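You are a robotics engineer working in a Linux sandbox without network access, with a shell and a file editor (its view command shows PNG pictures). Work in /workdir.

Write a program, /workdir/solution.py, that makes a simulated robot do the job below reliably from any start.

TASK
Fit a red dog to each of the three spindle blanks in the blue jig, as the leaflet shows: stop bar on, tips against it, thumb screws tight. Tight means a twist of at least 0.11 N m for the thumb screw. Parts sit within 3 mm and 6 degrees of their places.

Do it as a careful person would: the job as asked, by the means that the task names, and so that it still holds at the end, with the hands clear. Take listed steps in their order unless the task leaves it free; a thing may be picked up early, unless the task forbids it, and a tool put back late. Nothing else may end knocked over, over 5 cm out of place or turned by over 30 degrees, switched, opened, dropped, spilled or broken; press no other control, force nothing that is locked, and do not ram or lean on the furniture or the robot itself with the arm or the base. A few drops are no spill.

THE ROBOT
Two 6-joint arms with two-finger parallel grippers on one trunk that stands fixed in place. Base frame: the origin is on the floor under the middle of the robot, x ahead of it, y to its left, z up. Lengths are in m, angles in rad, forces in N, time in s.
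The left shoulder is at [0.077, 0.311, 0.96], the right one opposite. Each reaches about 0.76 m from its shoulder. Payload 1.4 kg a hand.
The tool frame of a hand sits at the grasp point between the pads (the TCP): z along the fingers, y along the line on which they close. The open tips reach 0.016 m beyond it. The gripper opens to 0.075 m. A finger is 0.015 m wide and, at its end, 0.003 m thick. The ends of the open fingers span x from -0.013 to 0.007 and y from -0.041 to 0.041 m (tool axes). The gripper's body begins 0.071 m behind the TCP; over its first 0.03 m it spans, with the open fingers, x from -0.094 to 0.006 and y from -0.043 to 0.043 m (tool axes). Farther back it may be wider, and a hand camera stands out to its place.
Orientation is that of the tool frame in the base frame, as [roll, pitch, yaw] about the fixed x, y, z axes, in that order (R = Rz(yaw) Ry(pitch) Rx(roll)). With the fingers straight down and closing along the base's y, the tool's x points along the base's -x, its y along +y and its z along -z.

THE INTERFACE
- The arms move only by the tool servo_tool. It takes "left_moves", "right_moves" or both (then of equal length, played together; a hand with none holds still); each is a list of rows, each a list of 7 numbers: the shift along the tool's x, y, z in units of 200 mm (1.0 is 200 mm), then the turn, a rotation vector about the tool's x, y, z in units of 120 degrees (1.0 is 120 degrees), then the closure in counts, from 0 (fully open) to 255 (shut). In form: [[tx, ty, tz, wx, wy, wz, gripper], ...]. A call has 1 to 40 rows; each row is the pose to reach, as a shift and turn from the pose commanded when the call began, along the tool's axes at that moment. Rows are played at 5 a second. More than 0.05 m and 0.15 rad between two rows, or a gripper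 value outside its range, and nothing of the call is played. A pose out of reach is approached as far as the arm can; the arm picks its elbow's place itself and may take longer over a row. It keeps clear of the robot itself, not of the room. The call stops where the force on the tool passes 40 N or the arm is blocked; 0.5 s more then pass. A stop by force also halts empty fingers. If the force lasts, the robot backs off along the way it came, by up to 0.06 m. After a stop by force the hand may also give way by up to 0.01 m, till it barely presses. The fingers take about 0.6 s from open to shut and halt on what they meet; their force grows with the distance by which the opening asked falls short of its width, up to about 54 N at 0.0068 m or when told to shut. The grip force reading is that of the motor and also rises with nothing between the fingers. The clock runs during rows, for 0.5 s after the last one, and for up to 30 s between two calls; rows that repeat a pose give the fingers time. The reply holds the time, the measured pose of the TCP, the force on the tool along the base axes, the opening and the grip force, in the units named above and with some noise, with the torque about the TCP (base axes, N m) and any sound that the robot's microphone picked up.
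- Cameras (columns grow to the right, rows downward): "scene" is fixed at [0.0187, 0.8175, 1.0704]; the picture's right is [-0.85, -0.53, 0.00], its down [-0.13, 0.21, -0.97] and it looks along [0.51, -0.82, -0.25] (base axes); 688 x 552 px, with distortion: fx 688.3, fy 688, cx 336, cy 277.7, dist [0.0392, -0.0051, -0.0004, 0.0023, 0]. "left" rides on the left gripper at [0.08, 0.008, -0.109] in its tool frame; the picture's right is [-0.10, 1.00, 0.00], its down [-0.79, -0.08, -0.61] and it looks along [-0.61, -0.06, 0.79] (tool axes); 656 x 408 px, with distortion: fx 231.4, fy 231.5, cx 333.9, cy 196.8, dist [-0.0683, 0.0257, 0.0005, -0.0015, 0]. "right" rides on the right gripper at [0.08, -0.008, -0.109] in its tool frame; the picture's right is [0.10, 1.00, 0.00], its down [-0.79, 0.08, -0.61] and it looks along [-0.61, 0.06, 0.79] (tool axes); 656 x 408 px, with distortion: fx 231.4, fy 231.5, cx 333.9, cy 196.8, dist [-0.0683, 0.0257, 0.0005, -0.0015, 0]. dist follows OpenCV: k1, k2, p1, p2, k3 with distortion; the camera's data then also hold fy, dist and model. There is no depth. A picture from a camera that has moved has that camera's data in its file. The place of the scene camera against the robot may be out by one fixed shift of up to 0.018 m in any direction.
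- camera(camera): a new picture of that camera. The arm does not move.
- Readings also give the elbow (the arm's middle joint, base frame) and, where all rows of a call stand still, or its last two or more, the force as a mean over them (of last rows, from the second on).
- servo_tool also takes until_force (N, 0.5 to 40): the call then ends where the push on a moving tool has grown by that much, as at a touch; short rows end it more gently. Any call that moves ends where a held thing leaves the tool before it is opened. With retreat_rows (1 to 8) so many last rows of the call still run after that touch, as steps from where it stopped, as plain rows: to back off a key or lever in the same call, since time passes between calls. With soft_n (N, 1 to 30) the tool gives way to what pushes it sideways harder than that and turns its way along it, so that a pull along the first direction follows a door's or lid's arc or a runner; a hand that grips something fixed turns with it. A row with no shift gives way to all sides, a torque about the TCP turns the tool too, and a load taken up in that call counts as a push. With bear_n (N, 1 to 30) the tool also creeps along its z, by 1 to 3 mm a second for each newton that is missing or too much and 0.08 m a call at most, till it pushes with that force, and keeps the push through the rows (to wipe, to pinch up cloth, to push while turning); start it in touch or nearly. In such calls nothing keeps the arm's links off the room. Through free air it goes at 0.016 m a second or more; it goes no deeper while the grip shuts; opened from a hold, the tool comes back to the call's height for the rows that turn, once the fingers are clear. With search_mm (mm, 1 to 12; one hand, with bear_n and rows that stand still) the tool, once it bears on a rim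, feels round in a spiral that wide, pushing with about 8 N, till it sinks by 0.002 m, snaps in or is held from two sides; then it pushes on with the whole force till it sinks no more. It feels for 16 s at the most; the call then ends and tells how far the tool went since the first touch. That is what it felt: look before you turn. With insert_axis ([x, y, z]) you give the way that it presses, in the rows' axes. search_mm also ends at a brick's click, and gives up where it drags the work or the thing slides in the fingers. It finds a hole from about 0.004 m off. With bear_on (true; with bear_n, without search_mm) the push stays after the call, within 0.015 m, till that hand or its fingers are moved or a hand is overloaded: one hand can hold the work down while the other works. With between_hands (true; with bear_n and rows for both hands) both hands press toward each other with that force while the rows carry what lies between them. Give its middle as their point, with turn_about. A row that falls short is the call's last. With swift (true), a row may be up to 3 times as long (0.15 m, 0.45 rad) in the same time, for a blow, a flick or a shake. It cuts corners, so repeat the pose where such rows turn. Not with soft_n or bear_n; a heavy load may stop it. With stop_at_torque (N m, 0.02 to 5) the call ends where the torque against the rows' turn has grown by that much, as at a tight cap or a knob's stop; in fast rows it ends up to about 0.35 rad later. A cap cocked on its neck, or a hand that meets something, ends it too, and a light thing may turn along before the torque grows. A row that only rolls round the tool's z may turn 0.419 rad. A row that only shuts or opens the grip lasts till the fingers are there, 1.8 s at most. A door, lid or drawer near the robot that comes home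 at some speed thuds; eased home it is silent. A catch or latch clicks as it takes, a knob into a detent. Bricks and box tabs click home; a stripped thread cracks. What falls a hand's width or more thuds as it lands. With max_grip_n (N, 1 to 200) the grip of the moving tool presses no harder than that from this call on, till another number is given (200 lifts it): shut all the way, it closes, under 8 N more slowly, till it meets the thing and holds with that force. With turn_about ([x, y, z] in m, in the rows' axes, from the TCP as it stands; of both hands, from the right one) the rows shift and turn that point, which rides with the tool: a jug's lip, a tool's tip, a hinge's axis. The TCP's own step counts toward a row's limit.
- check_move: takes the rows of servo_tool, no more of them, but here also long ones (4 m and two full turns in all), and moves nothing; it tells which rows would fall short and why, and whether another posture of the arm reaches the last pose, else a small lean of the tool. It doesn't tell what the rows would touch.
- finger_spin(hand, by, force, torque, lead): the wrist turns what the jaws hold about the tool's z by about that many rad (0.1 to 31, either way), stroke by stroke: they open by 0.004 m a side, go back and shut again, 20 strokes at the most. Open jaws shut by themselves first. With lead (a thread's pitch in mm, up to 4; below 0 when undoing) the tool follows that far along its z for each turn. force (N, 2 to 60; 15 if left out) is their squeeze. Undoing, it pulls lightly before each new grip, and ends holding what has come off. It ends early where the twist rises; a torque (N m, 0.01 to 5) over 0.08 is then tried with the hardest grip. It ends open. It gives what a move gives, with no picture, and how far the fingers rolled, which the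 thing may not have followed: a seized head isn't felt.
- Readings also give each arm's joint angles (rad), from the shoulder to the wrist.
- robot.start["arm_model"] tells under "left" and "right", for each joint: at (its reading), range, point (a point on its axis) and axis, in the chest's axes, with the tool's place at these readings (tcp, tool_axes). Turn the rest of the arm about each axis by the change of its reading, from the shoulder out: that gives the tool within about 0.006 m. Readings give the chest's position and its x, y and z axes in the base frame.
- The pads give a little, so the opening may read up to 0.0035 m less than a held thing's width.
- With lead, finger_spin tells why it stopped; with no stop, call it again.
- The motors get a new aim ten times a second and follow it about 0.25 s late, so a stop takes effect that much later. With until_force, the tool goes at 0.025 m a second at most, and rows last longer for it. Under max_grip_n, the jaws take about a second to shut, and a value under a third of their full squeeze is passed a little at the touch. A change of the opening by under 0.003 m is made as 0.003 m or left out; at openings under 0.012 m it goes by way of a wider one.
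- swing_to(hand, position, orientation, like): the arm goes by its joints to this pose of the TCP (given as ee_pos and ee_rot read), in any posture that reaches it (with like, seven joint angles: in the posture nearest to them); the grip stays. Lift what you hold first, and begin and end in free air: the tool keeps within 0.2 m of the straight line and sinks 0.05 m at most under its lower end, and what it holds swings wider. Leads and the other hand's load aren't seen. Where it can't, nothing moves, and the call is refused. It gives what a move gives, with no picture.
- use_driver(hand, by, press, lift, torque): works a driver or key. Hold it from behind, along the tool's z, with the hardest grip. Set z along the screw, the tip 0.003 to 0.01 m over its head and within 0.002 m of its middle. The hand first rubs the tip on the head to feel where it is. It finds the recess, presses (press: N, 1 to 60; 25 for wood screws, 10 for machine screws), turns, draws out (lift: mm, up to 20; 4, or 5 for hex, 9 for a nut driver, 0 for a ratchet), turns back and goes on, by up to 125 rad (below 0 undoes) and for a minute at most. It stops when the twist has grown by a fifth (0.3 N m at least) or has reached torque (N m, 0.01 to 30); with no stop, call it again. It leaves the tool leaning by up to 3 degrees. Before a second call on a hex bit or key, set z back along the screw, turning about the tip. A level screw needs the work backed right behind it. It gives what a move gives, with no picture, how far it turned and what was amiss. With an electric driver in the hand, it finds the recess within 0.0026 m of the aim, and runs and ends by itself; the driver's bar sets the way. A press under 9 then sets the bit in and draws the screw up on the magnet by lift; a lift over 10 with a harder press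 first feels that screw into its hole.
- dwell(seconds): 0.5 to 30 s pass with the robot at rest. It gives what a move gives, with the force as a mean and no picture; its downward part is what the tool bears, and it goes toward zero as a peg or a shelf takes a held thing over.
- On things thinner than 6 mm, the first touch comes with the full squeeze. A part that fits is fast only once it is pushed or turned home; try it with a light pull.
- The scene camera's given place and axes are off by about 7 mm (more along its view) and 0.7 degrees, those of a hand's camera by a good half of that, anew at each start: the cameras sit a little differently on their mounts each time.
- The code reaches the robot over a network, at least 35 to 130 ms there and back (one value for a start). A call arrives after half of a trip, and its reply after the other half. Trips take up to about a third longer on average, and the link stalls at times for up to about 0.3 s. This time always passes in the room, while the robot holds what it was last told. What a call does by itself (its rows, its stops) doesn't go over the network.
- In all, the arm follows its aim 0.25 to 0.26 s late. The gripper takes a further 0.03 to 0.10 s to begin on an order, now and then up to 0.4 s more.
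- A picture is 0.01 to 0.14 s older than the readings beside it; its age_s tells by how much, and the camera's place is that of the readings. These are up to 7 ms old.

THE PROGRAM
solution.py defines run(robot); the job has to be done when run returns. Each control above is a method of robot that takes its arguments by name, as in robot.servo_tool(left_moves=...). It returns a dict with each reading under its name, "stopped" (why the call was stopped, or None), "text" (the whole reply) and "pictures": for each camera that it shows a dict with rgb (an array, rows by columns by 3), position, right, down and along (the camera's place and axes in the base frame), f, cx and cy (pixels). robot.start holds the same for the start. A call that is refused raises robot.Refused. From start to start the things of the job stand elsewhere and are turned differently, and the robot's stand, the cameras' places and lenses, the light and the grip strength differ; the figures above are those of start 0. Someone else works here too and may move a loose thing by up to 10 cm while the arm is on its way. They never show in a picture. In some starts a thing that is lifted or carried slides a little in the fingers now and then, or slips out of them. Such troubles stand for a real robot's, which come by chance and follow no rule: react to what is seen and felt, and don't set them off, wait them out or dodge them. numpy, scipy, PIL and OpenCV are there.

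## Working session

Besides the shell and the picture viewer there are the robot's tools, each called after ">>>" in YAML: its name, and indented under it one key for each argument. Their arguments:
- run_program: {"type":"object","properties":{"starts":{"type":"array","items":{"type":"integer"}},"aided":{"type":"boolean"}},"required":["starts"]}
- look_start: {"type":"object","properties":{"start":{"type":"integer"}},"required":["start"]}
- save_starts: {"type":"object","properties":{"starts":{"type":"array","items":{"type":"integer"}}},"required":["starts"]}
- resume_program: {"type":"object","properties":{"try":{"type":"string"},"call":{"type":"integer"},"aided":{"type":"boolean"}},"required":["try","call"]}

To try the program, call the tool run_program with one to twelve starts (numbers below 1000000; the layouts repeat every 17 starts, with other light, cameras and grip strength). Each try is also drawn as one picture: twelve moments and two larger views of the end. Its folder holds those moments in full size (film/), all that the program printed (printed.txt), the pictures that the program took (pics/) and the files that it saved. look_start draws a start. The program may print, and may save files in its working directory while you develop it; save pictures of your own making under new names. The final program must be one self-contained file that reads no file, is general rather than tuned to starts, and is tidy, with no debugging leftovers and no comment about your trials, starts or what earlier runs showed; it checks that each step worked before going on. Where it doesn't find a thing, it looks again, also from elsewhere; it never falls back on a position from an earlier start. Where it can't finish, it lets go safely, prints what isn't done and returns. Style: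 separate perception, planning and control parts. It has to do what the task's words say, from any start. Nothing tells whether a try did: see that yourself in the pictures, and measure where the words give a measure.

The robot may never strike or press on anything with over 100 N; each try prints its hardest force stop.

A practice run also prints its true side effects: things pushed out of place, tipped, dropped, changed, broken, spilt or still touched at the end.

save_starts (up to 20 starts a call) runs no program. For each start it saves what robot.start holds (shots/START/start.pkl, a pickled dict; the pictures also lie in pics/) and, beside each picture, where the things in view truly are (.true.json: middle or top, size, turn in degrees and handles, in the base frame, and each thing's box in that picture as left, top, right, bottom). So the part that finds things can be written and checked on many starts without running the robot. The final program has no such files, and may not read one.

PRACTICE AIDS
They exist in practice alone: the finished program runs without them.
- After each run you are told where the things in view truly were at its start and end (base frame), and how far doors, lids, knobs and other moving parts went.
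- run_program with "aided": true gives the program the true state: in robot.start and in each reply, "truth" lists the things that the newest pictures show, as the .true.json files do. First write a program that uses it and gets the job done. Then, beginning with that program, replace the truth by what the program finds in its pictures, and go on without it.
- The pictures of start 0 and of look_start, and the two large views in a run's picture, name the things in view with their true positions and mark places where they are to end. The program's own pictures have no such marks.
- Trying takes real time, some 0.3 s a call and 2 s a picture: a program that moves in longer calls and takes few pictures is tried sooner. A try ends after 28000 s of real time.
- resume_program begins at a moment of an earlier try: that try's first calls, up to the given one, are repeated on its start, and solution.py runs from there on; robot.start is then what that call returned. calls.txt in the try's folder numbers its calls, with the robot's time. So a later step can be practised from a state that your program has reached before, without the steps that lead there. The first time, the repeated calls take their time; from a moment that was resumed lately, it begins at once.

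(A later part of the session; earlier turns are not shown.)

>>> run_program:
  starts: [11,13,29,31,32,33,25,19,24,27]

```text
start 11: the program ran to its end; ended at 2161 s after 1069 calls; force stops 0; side effects: none; picture: runs/035_start11/film.png
truly, at the start (base frame, m): stop bar middle [0.617, 0.294, 0.761], turned -90.0 degrees; carrier dog middle [0.529, 0.383, 0.784], turned -89.0 degrees; spindle blank middle [0.514, -0.136, 0.77], turned 130.0 degrees; carrier dog middle [0.53, 0.323, 0.784], turned -89.0 degrees; spindle blank middle [0.556, -0.163, 0.77], turned 57.0 degrees; carrier dog middle [0.531, 0.263, 0.784], turned -89.0 degrees; spindle blank middle [0.598, -0.191, 0.77], turned -17.0 degrees; thumb screw middle [0.371, 0.378, 0.751], turned 125.0 degrees; thumb screw middle [0.397, 0.316, 0.751], turned -130.0 degrees; thumb screw middle [0.512, 0.202, 0.751], turned -105.0 degrees; dog board middle [0.53, 0.323, 0.763], turned -89.0 degrees
truly, at the end (base frame, m): stop bar middle [0.54, 0.164, 0.795], turned -90.0 degrees; carrier dog middle [0.485, 0.138, 0.785], turned -93.0 degrees; spindle blank middle [0.595, 0.085, 0.798], turned 0.0 degrees; carrier dog middle [0.595, 0.138, 0.785], turned -92.0 degrees; spindle blank middle [0.485, 0.085, 0.798], turned 0.0 degrees; carrier dog middle [0.54, 0.138, 0.785], turned -93.0 degrees; spindle blank middle [0.54, 0.086, 0.798], turned 0.0 degrees; thumb screw middle [0.595, 0.138, 0.82], turned 123.0 degrees; thumb screw middle [0.485, 0.138, 0.82], turned 62.0 degrees; thumb screw middle [0.54, 0.138, 0.82], turned 102.0 degrees; dog board middle [0.53, 0.323, 0.763], turned -89.0 degrees
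survey@64 . stop_bar@98 . fdog@143 . mdog@178 . ndog@223 s-0.2 fblank@280 s0.2 mblank@337 s0.0 nblank@385 s-0.2 ftip@392 aside . T27:0.2/0.25 fscrew@597 s-1.2 mtip@604 aside . T27:0.14/0.18 T36:0.24/0.2 mscrew@808 s0.8 ntip@815 aside ..... T27:0.06/0.02 T27:0.04/0.04 T27:0.02/0 T27:-0.01/0 T27:0.03/0.05 T27:0.16/0.16 T36:0.23/0.25 nscrew@1068 end@1069 
SUMMARY all done clock 2160.7 cpu 298 MB 318

start 13: the program ran to its end; ended at 2092 s after 1107 calls; force stops 0; side effects: none; picture: runs/035_start13/film.png
truly, at the start (base frame, m): stop bar middle [0.64, 0.276, 0.761], turned 167.0 degrees; carrier dog middle [0.58, 0.309, 0.784], turned -97.0 degrees; spindle blank middle [0.407, -0.24, 0.77], turned 171.0 degrees; carrier dog middle [0.572, 0.249, 0.784], turned -97.0 degrees; spindle blank middle [0.456, -0.234, 0.77], turned 97.0 degrees; carrier dog middle [0.565, 0.189, 0.784], turned -97.0 degrees; spindle blank middle [0.506, -0.228, 0.77], turned 23.0 degrees; thumb screw middle [0.523, 0.403, 0.751], turned -69.0 degrees; thumb screw middle [0.454, 0.269, 0.751], turned -143.0 degrees; thumb screw middle [0.384, 0.155, 0.751], turned -156.0 degrees; blank board middle [0.456, -0.234, 0.755], turned -83.0 degrees; dog board middle [0.572, 0.249, 0.763], turned -97.0 degrees
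truly, at the end (base frame, m): stop bar middle [0.54, 0.065, 0.795], turned 90.0 degrees; carrier dog middle [0.54, 0.038, 0.785], turned -93.0 degrees; spindle blank middle [0.595, -0.014, 0.798], turned 0.0 degrees; carrier dog middle [0.485, 0.038, 0.785], turned -93.0 degrees; spindle blank middle [0.54, -0.013, 0.798], turned 0.0 degrees; carrier dog middle [0.595, 0.038, 0.785], turned -93.0 degrees; spindle blank middle [0.485, -0.014, 0.798], turned -180.0 degrees; thumb screw middle [0.485, 0.038, 0.82], turned -164.0 degrees; thumb screw middle [0.595, 0.038, 0.82], turned 123.0 degrees; thumb screw middle [0.54, 0.038, 0.82], turned -16.0 degrees; blank board middle [0.457, -0.234, 0.755], turned -83.0 degrees; dog board middle [0.572, 0.249, 0.763], turned -97.0 degrees
survey@64 . stop_bar@108 . fdog@153 . mdog@198 . ndog@243 s-1.5 fblank@299 s0.8 mblank@344 !![#370 servo_tool: stopped in row 7 (right hand): the held thing left the tool; the commanded pose is now the measured one] !!near blank: the right arm was stopped@371
 search s-0.2 nblank@437 s-0.5 ftip@444 . T27:0.21/0.24 T36:0.27/0.25 fscrew@665 s-0.5 mtip@673 !![#698 servo_tool: stopped in row 6 (left hand): the held thing left the tool; the commanded pose is now the measured one] !!middle thumb screw: the left arm was stopped@699
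 search . T27:0.03/0.01 T27:0.12/0.15 T36:0.21/0.15 T45:0.31/0.29 mscrew@907 s-0.8 ntip@915 aside . T27:0.15/0.14 T36:0.29/0.27 nscrew@1106 end@1107 
SUMMARY all done clock 2092.4 cpu 274 MB 331

start 29: the program ran to its end; ended at 2427 s after 1225 calls; force stops 0; side effects: none; picture: runs/035_start29/film.png
truly, at the start (base frame, m): stop bar middle [0.658, 0.179, 0.761], turned 49.0 degrees; carrier dog middle [0.55, 0.235, 0.784], turned -90.0 degrees; spindle blank middle [0.444, -0.319, 0.77], turned 175.0 degrees; carrier dog middle [0.55, 0.175, 0.784], turned -90.0 degrees; spindle blank middle [0.493, -0.309, 0.77], turned 102.0 degrees; carrier dog middle [0.55, 0.115, 0.784], turned -90.0 degrees; spindle blank middle [0.542, -0.299, 0.77], turned 28.0 degrees; thumb screw middle [0.462, 0.308, 0.751], turned -12.0 degrees; thumb screw middle [0.406, 0.212, 0.751], turned -170.0 degrees; thumb screw middle [0.427, 0.134, 0.751], turned 114.0 degrees; blank board middle [0.493, -0.309, 0.755], turned -78.0 degrees; dog board middle [0.55, 0.175, 0.763], turned -90.0 degrees
truly, at the end (base frame, m): stop bar middle [0.54, 0.014, 0.795], turned 90.0 degrees; carrier dog middle [0.595, -0.012, 0.785], turned -93.0 degrees; spindle blank middle [0.54, -0.064, 0.798], turned 180.0 degrees; carrier dog middle [0.54, -0.012, 0.785], turned -93.0 degrees; spindle blank middle [0.595, -0.064, 0.798], turned 0.0 degrees; carrier dog middle [0.485, -0.012, 0.785], turned -93.0 degrees; spindle blank middle [0.485, -0.064, 0.798], turned 0.0 degrees; thumb screw middle [0.54, -0.012, 0.82], turned 168.0 degrees; thumb screw middle [0.485, -0.012, 0.82], turned -137.0 degrees; thumb screw middle [0.595, -0.012, 0.82], turned -97.0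 degrees; blank board middle [0.492, -0.309, 0.755], turned -78.0 degrees
ank@398 !![#426 servo_tool: stopped in row 5 (right hand): the held thing left the tool; the commanded pose is now the measured one] !!near blank: the right arm was stopped@427
 search s-0.8 nblank@493 s-0.5 ftip@500 aside . T27:0.17/0.2 T36:0.21/0.23 fscrew@735 s-0.8 mtip@742 !![#759 servo_tool: stopped in row 6 (left hand): the held thing left the tool; the commanded pose is now the measured one] !!middle thumb screw: the left arm was stopped@760
 search .. T27:0.2/0.22 mscrew@948 s-0.2 ntip@955 !![#982 servo_tool: stopped in row 7 (left hand): the held thing left the tool; the commanded pose is now the measured one] !!near thumb screw: the left arm was stopped@983
 search aside !![#1012 servo_tool: stopped in row 6 (left hand): the held thing left the tool; the commanded pose is now the measured one] !!near thumb screw: the left arm was stopped@1013
 search aside !![#1042 servo_tool: stopped in row 8 (left hand): the held thing left the tool; the commanded pose is now the measured one] !!near thumb screw: the left arm was stopped@1043
 search .... T27:0.2/0.21 nscrew@1224 end@1225 
SUMMARY all done clock 2426.9 cpu 415 MB 332

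start 31: the program ran to its end; ended at 2034 s after 1026 calls; force stops 0; side effects: none; picture: runs/035_start31/film.png
truly, at the start (base frame, m): stop bar middle [0.619, 0.216, 0.761], turned 6.0 degrees; carrier dog middle [0.543, 0.268, 0.784], turned -84.0 degrees; spindle blank middle [0.505, -0.274, 0.77], turned 155.0 degrees; carrier dog middle [0.549, 0.208, 0.784], turned -84.0 degrees; spindle blank middle [0.554, -0.282, 0.77], turned 81.0 degrees; carrier dog middle [0.555, 0.149, 0.784], turned -84.0 degrees; spindle blank middle [0.603, -0.29, 0.77], turned 7.0 degrees; thumb screw middle [0.44, 0.227, 0.754], turned 116.0 degrees; thumb screw middle [0.382, 0.179, 0.751], turned -150.0 degrees; thumb screw middle [0.43, 0.02, 0.757], turned -166.0 degrees; dog board middle [0.549, 0.208, 0.763], turned -84.0 degrees; blank board middle [0.554, -0.282, 0.755], turned -99.0 degrees
truly, at the end (base frame, m): stop bar middle [0.54, 0.015, 0.795], turned 90.0 degrees; carrier dog middle [0.595, -0.012, 0.785], turned -93.0 degrees; spindle blank middle [0.595, -0.064, 0.798], turned 0.0 degrees; carrier dog middle [0.54, -0.012, 0.785], turned -93.0 degrees; spindle blank middle [0.54, -0.064, 0.798], turned 0.0 degrees; carrier dog middle [0.485, -0.012, 0.785], turned -93.0 degrees; spindle blank middle [0.485, -0.064, 0.798], turned -180.0 degrees; thumb screw middle [0.54, -0.012, 0.82], turned 61.0 degrees; thumb screw middle [0.485, -0.012, 0.82], turned -108.0 degrees; thumb screw middle [0.595, -0.012, 0.82], turned 123.0 degrees; blank board middle [0.554, -0.282, 0.755], turned -99.0 degrees; dog board middle [0.549, 0.208, 0.763], turned -84.0 degrees
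survey@64 . stop_bar@108 . fdog@143 .. mdog@204 . ndog@249 s-0.8 fblank@303 s-0.5 mblank@348 s-0.2 nblank@401 s-0.5 ftip@408 aside . T27:0.21/0.21 fscrew@634 s-0.5 mtip@641 .... T27:0.04/0.02 T27:0.29/0.29 mscrew@849 s-1.0 ntip@856 . T27:0.24/0.22 nscrew@1025 end@1026 
SUMMARY all done clock 2034.4 cpu 276 MB 322

start 32: the program ran to its end; ended at 2024 s after 1072 calls; force stops 0; side effects: none; picture: runs/035_start32/film.png
truly, at the start (base frame, m): stop bar middle [0.612, 0.279, 0.76], turned -73.0 degrees; carrier dog middle [0.498, 0.275, 0.784], turned -76.0 degrees; spindle blank middle [0.528, -0.292, 0.77], turned 143.0 degrees; carrier dog middle [0.512, 0.216, 0.784], turned -76.0 degrees; spindle blank middle [0.575, -0.31, 0.77], turned 70.0 degrees; carrier dog middle [0.527, 0.158, 0.784], turned -76.0 degrees; spindle blank middle [0.622, -0.327, 0.77], turned -4.0 degrees; thumb screw middle [0.381, 0.278, 0.754], turned -173.0 degrees; thumb screw middle [0.373, 0.144, 0.751], turned 21.0 degrees; thumb screw middle [0.527, 0.09, 0.751], turned -125.0 degrees; blank board middle [0.575, -0.31, 0.755], turned -110.0 degrees; dog board middle [0.512, 0.216, 0.763], turned -76.0 degrees
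truly, at the end (base frame, m): stop bar middle [0.54, 0.014, 0.795], turned -90.0 degrees; carrier dog middle [0.595, -0.012, 0.785], turned -93.0 degrees; spindle blank middle [0.595, -0.064, 0.798], turned 0.0 degrees; carrier dog middle [0.54, -0.012, 0.785], turned -91.0 degrees; spindle blank middle [0.54, -0.064, 0.798], turned -180.0 degrees; carrier dog middle [0.485, -0.012, 0.785], turned -93.0 degrees; spindle blank middle [0.485, -0.064, 0.798], turned -180.0 degrees; thumb screw middle [0.595, -0.012, 0.82], turned 130.0 degrees; thumb screw middle [0.485, -0.012, 0.82], turned -163.0 degrees; thumb screw middle [0.54, -0.012, 0.82], turned 92.0 degrees; dog board middle [0.512, 0.215, 0.763], turned -76.0 degrees; blank board middle [0.574, -0.309, 0.755], turned -110.0 degrees
survey@64 .. stop_bar@116 .. fdog@159 . mdog@204 . ndog@249 !!far blank: no clear path@291
 s-1.5 fblank@316 s-0.8 mblank@369 s-0.2 nblank@424 s-0.2 ftip@431 . T27:0.24/0.24 fscrew@655 s-0.8 mtip@662 ... T27:0.12/0.16 T36:0.19/0.17 T45:0.3/0.33 mscrew@872 s-0.5 ntip@879 ... T27:0.02/0.02 T27:0.04/0.03 T27:0.03/0.03 T27:0.14/0.15 T36:0.25/0.21 nscrew@1071 end@1072 
SUMMARY all done clock 2024.3 cpu 275 MB 318

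start 33: the program ran to its end; ended at 2005 s after 999 calls; force stops 0; side effects: none; picture: runs/035_start33/film.png
truly, at the start (base frame, m): stop bar middle [0.542, 0.265, 0.748], turned 35.0 degrees; carrier dog middle [0.376, 0.274, 0.784], turned -58.0 degrees; spindle blank middle [0.444, -0.21, 0.77], turned 164.0 degrees; carrier dog middle [0.407, 0.223, 0.784], turned -58.0 degrees; spindle blank middle [0.494, -0.21, 0.77], turned 90.0 degrees; carrier dog middle [0.439, 0.172, 0.784], turned -58.0 degrees; spindle blank middle [0.544, -0.21, 0.77], turned 16.0 degrees; thumb screw middle [0.264, 0.221, 0.751], turned 150.0 degrees; thumb screw middle [0.38, 0.197, 0.761], turned 17.0 degrees; thumb screw middle [0.348, 0.049, 0.751], turned 67.0 degrees; dog board middle [0.407, 0.223, 0.763], turned -58.0 degrees
truly, at the end (base frame, m): stop bar middle [0.54, 0.064, 0.795], turned -90.0 degrees; carrier dog middle [0.485, 0.038, 0.785], turned -92.0 degrees; spindle blank middle [0.595, -0.014, 0.798], turned 0.0 degrees; carrier dog middle [0.595, 0.038, 0.785], turned -93.0 degrees; spindle blank middle [0.54, -0.014, 0.798], turned 0.0 degrees; carrier dog middle [0.54, 0.038, 0.785], turned -93.0 degrees; spindle blank middle [0.485, -0.014, 0.798], turned 0.0 degrees; thumb screw middle [0.485, 0.038, 0.82], turned 168.0 degrees; thumb screw middle [0.595, 0.038, 0.82], turned 120.0 degrees; thumb screw middle [0.54, 0.038, 0.82], turned 49.0 degrees; dog board middle [0.407, 0.223, 0.763], turned -58.0 degrees; blank board middle [0.494, -0.21, 0.755], turned -90.0 degrees
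survey@64 aside . stop_bar@130 !!far dog: the dog is not where it was@143
 . fdog@185 . mdog@230 . ndog@265 s-1.0 fblank@321 s-0.8 mblank@368 s-0.2 nblank@417 s-0.2 ftip@424 aside . T27:0.25/0.24 fscrew@661 s-1.0 mtip@669 . T27:0.28/0.2 mscrew@824 s-0.8 ntip@832 . T27:0.25/0.22 nscrew@998 end@999 
SUMMARY all done clock 2004.6 cpu 306 MB 316

start 25: the program ran to its end; ended at 2117 s after 1069 calls; force stops 0; side effects: none; picture: runs/035_start25/film.png
truly, at the start (base frame, m): stop bar middle [0.684, 0.22, 0.76], turned -104.0 degrees; carrier dog middle [0.572, 0.251, 0.784], turned -91.0 degrees; spindle blank middle [0.384, -0.269, 0.77], turned 140.0 degrees; carrier dog middle [0.571, 0.191, 0.784], turned -91.0 degrees; spindle blank middle [0.43, -0.289, 0.77], turned 66.0 degrees; carrier dog middle [0.571, 0.131, 0.784], turned -91.0 degrees; spindle blank middle [0.475, -0.309, 0.77], turned -7.0 degrees; thumb screw middle [0.424, 0.266, 0.751], turned -179.0 degrees; thumb screw middle [0.446, 0.23, 0.751], turned 153.0 degrees; thumb screw middle [0.497, 0.095, 0.758], turned 1.0 degrees; blank board middle [0.43, -0.289, 0.755], turned -114.0 degrees; dog board middle [0.571, 0.191, 0.763], turned -91.0 degrees
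truly, at the end (base frame, m): stop bar middle [0.54, 0.015, 0.795], turned -90.0 degrees; carrier dog middle [0.54, -0.012, 0.785], turned -91.0 degrees; spindle blank middle [0.595, -0.063, 0.798], turned 0.0 degrees; carrier dog middle [0.485, -0.012, 0.785], turned -93.0 degrees; spindle blank middle [0.54, -0.063, 0.798], turned 0.0 degrees; carrier dog middle [0.595, -0.012, 0.785], turned -93.0 degrees; spindle blank middle [0.485, -0.064, 0.798], turned 0.0 degrees; thumb screw middle [0.485, -0.012, 0.82], turned 65.0 degrees; thumb screw middle [0.54, -0.012, 0.82], turned 115.0 degrees; thumb screw middle [0.595, -0.012, 0.82], turned 124.0 degrees; blank board middle [0.43, -0.289, 0.755], turned -114.0 degrees
survey@64 . stop_bar@106 aside . fdog@181 . mdog@216 . ndog@261 !!far blank: no clear path@303
 s-1.0 fblank@328 s0.5 mblank@383 s-1.5 nblank@438 s-0.5 ftip@445 aside . T27:0.22/0.19 T36:0.25/0.2 T45:0.2/0.2 T54:0.22/0.31 fscrew@714 s-0.8 mtip@721 . T27:0.05/0.06 T27:0.06/0.03 T27:0.15/0.19 T36:0.16/0.18 T45:0.22/0.28 mscrew@903 s-1.0 ntip@910 . T27:0.22/0.18 T36:0.21/0.2 nscrew@1068 end@1069 
SUMMARY all done clock 2117.0 cpu 292 MB 321

start 19: the program ran to its end; ended at 2520 s after 1276 calls; force stops 0; side effects: none; picture: runs/035_start19/film.png
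truly, at the start (base frame, m): stop bar middle [0.682, 0.194, 0.759], turned -97.0 degrees; carrier dog middle [0.552, 0.214, 0.784], turned -83.0 degrees; spindle blank middle [0.427, -0.307, 0.77], turned 152.0 degrees; carrier dog middle [0.559, 0.155, 0.784], turned -83.0 degrees; spindle blank middle [0.476, -0.318, 0.77], turned 78.0 degrees; carrier dog middle [0.567, 0.095, 0.784], turned -83.0 degrees; spindle blank middle [0.525, -0.328, 0.77], turned 5.0 degrees; thumb screw middle [0.4, 0.182, 0.751], turned -142.0 degrees; thumb screw middle [0.525, 0.113, 0.758], turned 98.0 degrees; thumb screw middle [0.484, 0.006, 0.757], turned 77.0 degrees; blank board middle [0.476, -0.318, 0.755], turned -102.0 degrees; dog board middle [0.559, 0.155, 0.763], turned -83.0 degrees
truly, at the end (base frame, m): stop bar middle [0.54, -0.035, 0.795], turned -90.0 degrees; carrier dog middle [0.485, -0.062, 0.785], turned -93.0 degrees; spindle blank middle [0.54, -0.114, 0.798], turned 0.0 degrees; carrier dog middle [0.595, -0.062, 0.785], turned -93.0 degrees; spindle blank middle [0.485, -0.113, 0.798], turned 0.0 degrees; carrier dog middle [0.54, -0.062, 0.785], turned -93.0 degrees; spindle blank middle [0.595, -0.113, 0.798], turned 0.0 degrees; thumb screw middle [0.54, -0.062, 0.82], turned -105.0 degrees; thumb screw middle [0.595, -0.062, 0.82], turned 161.0 degrees; thumb screw middle [0.485, -0.062, 0.82], turned -60.0 degrees; blank board middle [0.476, -0.318, 0.755], turned -102.0 degrees; scrapbox middle [-0.13, 0.51, 0.757], turned 0.0 degrees
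e left arm was stopped@264
 search . ndog@319 s-1.2 fblank@375 s-0.5 mblank@430 s0.5 nblank@479 s0.2 ftip@486 !!far thumb screw: the hand does not get to the screw@511
 aside !![#543 servo_tool: stopped in row 10 (left hand): the held thing left the tool; the commanded pose is now the measured one] !!far thumb screw: the left arm was stopped@544
 search . T27:0.15/0.13 T36:0.2/0.2 T45:0.39/0.23 fscrew@770 s-0.2 mtip@777 !![#805 servo_tool: stopped in row 7 (right hand): the held thing left the tool; the commanded pose is now the measured one] !!middle thumb screw: the right arm was stopped@806
 search !![#846 servo_tool: stopped in row 9 (right hand): the held thing left the tool; the commanded pose is now the measured one] !!middle thumb screw: the right arm was stopped@847
 search aside ... T27:0.02/-0.01 T27:0.15/0.18 T36:0.22/0.22 mscrew@1072 s-0.8 ntip@1079 aside !![#1108 servo_tool: stopped in row 15 (left hand): the held thing left the tool; the commanded pose is now the measured one] !!near thumb screw: the left arm was stopped@1109
 search . T27:0.2/0.24 nscrew@1275 end@1276 
SUMMARY all done clock 2520.3 cpu 372 MB 316

start 24: the program ran to its end; ended at 2232 s after 1101 calls; force stops 0; side effects: none; picture: runs/035_start24/film.png
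truly, at the start (base frame, m): stop bar middle [0.705, 0.263, 0.751], turned 179.0 degrees; carrier dog middle [0.515, 0.311, 0.784], turned -81.0 degrees; spindle blank middle [0.528, -0.232, 0.77], turned 145.0 degrees; carrier dog middle [0.525, 0.252, 0.784], turned -81.0 degrees; spindle blank middle [0.575, -0.248, 0.77], turned 71.0 degrees; carrier dog middle [0.534, 0.192, 0.784], turned -81.0 degrees; spindle blank middle [0.623, -0.265, 0.77], turned -3.0 degrees; thumb screw middle [0.388, 0.303, 0.757], turned -177.0 degrees; thumb screw middle [0.481, 0.289, 0.758], turned 80.0 degrees; thumb screw middle [0.434, 0.118, 0.751], turned -116.0 degrees; dog board middle [0.525, 0.252, 0.763], turned -81.0 degrees
truly, at the end (base frame, m): stop bar middle [0.54, 0.065, 0.795], turned -90.0 degrees; carrier dog middle [0.595, 0.038, 0.785], turned -92.0 degrees; spindle blank middle [0.595, -0.013, 0.798], turned 0.0 degrees; carrier dog middle [0.54, 0.038, 0.785], turned -93.0 degrees; spindle blank middle [0.54, -0.014, 0.798], turned -180.0 degrees; carrier dog middle [0.485, 0.038, 0.785], turned -93.0 degrees; spindle blank middle [0.485, -0.014, 0.798], turned -180.0 degrees; thumb screw middle [0.54, 0.038, 0.82], turned 118.0 degrees; thumb screw middle [0.595, 0.038, 0.82], turned 125.0 degrees; thumb screw middle [0.485, 0.038, 0.82], turned -151.0 degrees; dog board middle [0.524, 0.252, 0.763], turned -81.0 degrees
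survey@64 . stop_bar@108 . fdog@153 .. mdog@196 !![#219 servo_tool: stopped in row 9 (left hand): the held thing left the tool; the commanded pose is now the measured one] !!near dog: the left arm was stopped@220
 search . ndog@265 s-0.2 fblank@312 s-0.5 mblank@368 s-0.5 nblank@415 s1.0 ftip@423 aside .. T27:0.31/0.35 fscrew@656 s-1.0 mtip@663 aside !![#692 servo_tool: stopped in row 4 (left hand): the held thing left the tool; the commanded pose is now the measured one] !!middle thumb screw: the left arm was stopped@693
 search aside .. T27:0.04/0.06 T27:0.01/0.03 T27:0.05/0.05 T27:-0.01/0.02 T27:0.29/0.27 mscrew@922 s-0.5 ntip@930 .. T27:0.25/0.28 nscrew@1100 end@1101 
SUMMARY all done clock 2232.4 cpu 317 MB 325

start 27: the program ran to its end; ended at 2124 s after 1083 calls; force stops 0; side effects: none; picture: runs/035_start27/film.png
truly, at the start (base frame, m): stop bar middle [0.687, 0.291, 0.76], turned -48.0 degrees; carrier dog middle [0.576, 0.326, 0.784], turned -96.0 degrees; spindle blank middle [0.514, -0.235, 0.77], turned 151.0 degrees; carrier dog middle [0.57, 0.266, 0.784], turned -96.0 degrees; spindle blank middle [0.563, -0.246, 0.77], turned 78.0 degrees; carrier dog middle [0.564, 0.206, 0.784], turned -96.0 degrees; spindle blank middle [0.611, -0.256, 0.77], turned 4.0 degrees; thumb screw middle [0.549, 0.341, 0.758], turned 31.0 degrees; thumb screw middle [0.41, 0.196, 0.751], turned -172.0 degrees; thumb screw middle [0.477, 0.183, 0.758], turned -10.0 degrees; dog board middle [0.57, 0.266, 0.763], turned -96.0 degrees
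truly, at the end (base frame, m): stop bar middle [0.54, 0.064, 0.795], turned -90.0 degrees; carrier dog middle [0.595, 0.038, 0.785], turned -93.0 degrees; spindle blank middle [0.595, -0.014, 0.798], turned 0.0 degrees; carrier dog middle [0.485, 0.038, 0.785], turned -93.0 degrees; spindle blank middle [0.54, -0.014, 0.798], turned 180.0 degrees; carrier dog middle [0.54, 0.038, 0.785], turned -93.0 degrees; spindle blank middle [0.485, -0.014, 0.798], turned -180.0 degrees; thumb screw middle [0.595, 0.038, 0.82], turned 100.0 degrees; thumb screw middle [0.54, 0.038, 0.82], turned 153.0 degrees; thumb screw middle [0.485, 0.038, 0.82], turned -115.0 degrees; dog board middle [0.57, 0.266, 0.763], turned -96.0 degrees; blank board middle [0.562, -0.245, 0.755], turned -102.0 degrees
survey@64 . stop_bar@108 . fdog@153 . mdog@198 . ndog@239 s-0.8 fblank@295 s-0.2 mblank@350 s-0.8 nblank@405 s-0.8 ftip@412 aside ..... T27:0.25/0.24 fscrew@662 s-0.5 mtip@670 ... T27:0.24/0.24 mscrew@845 s-0.5 ntip@853 ... T27:0.1/0.14 T27:0.07/0.07 T27:0.11/0.11 T36:0.15/0.12 T45:0.26/0.3 nscrew@1082 end@1083 
SUMMARY all done clock 2124.4 cpu 278 MB 320
```

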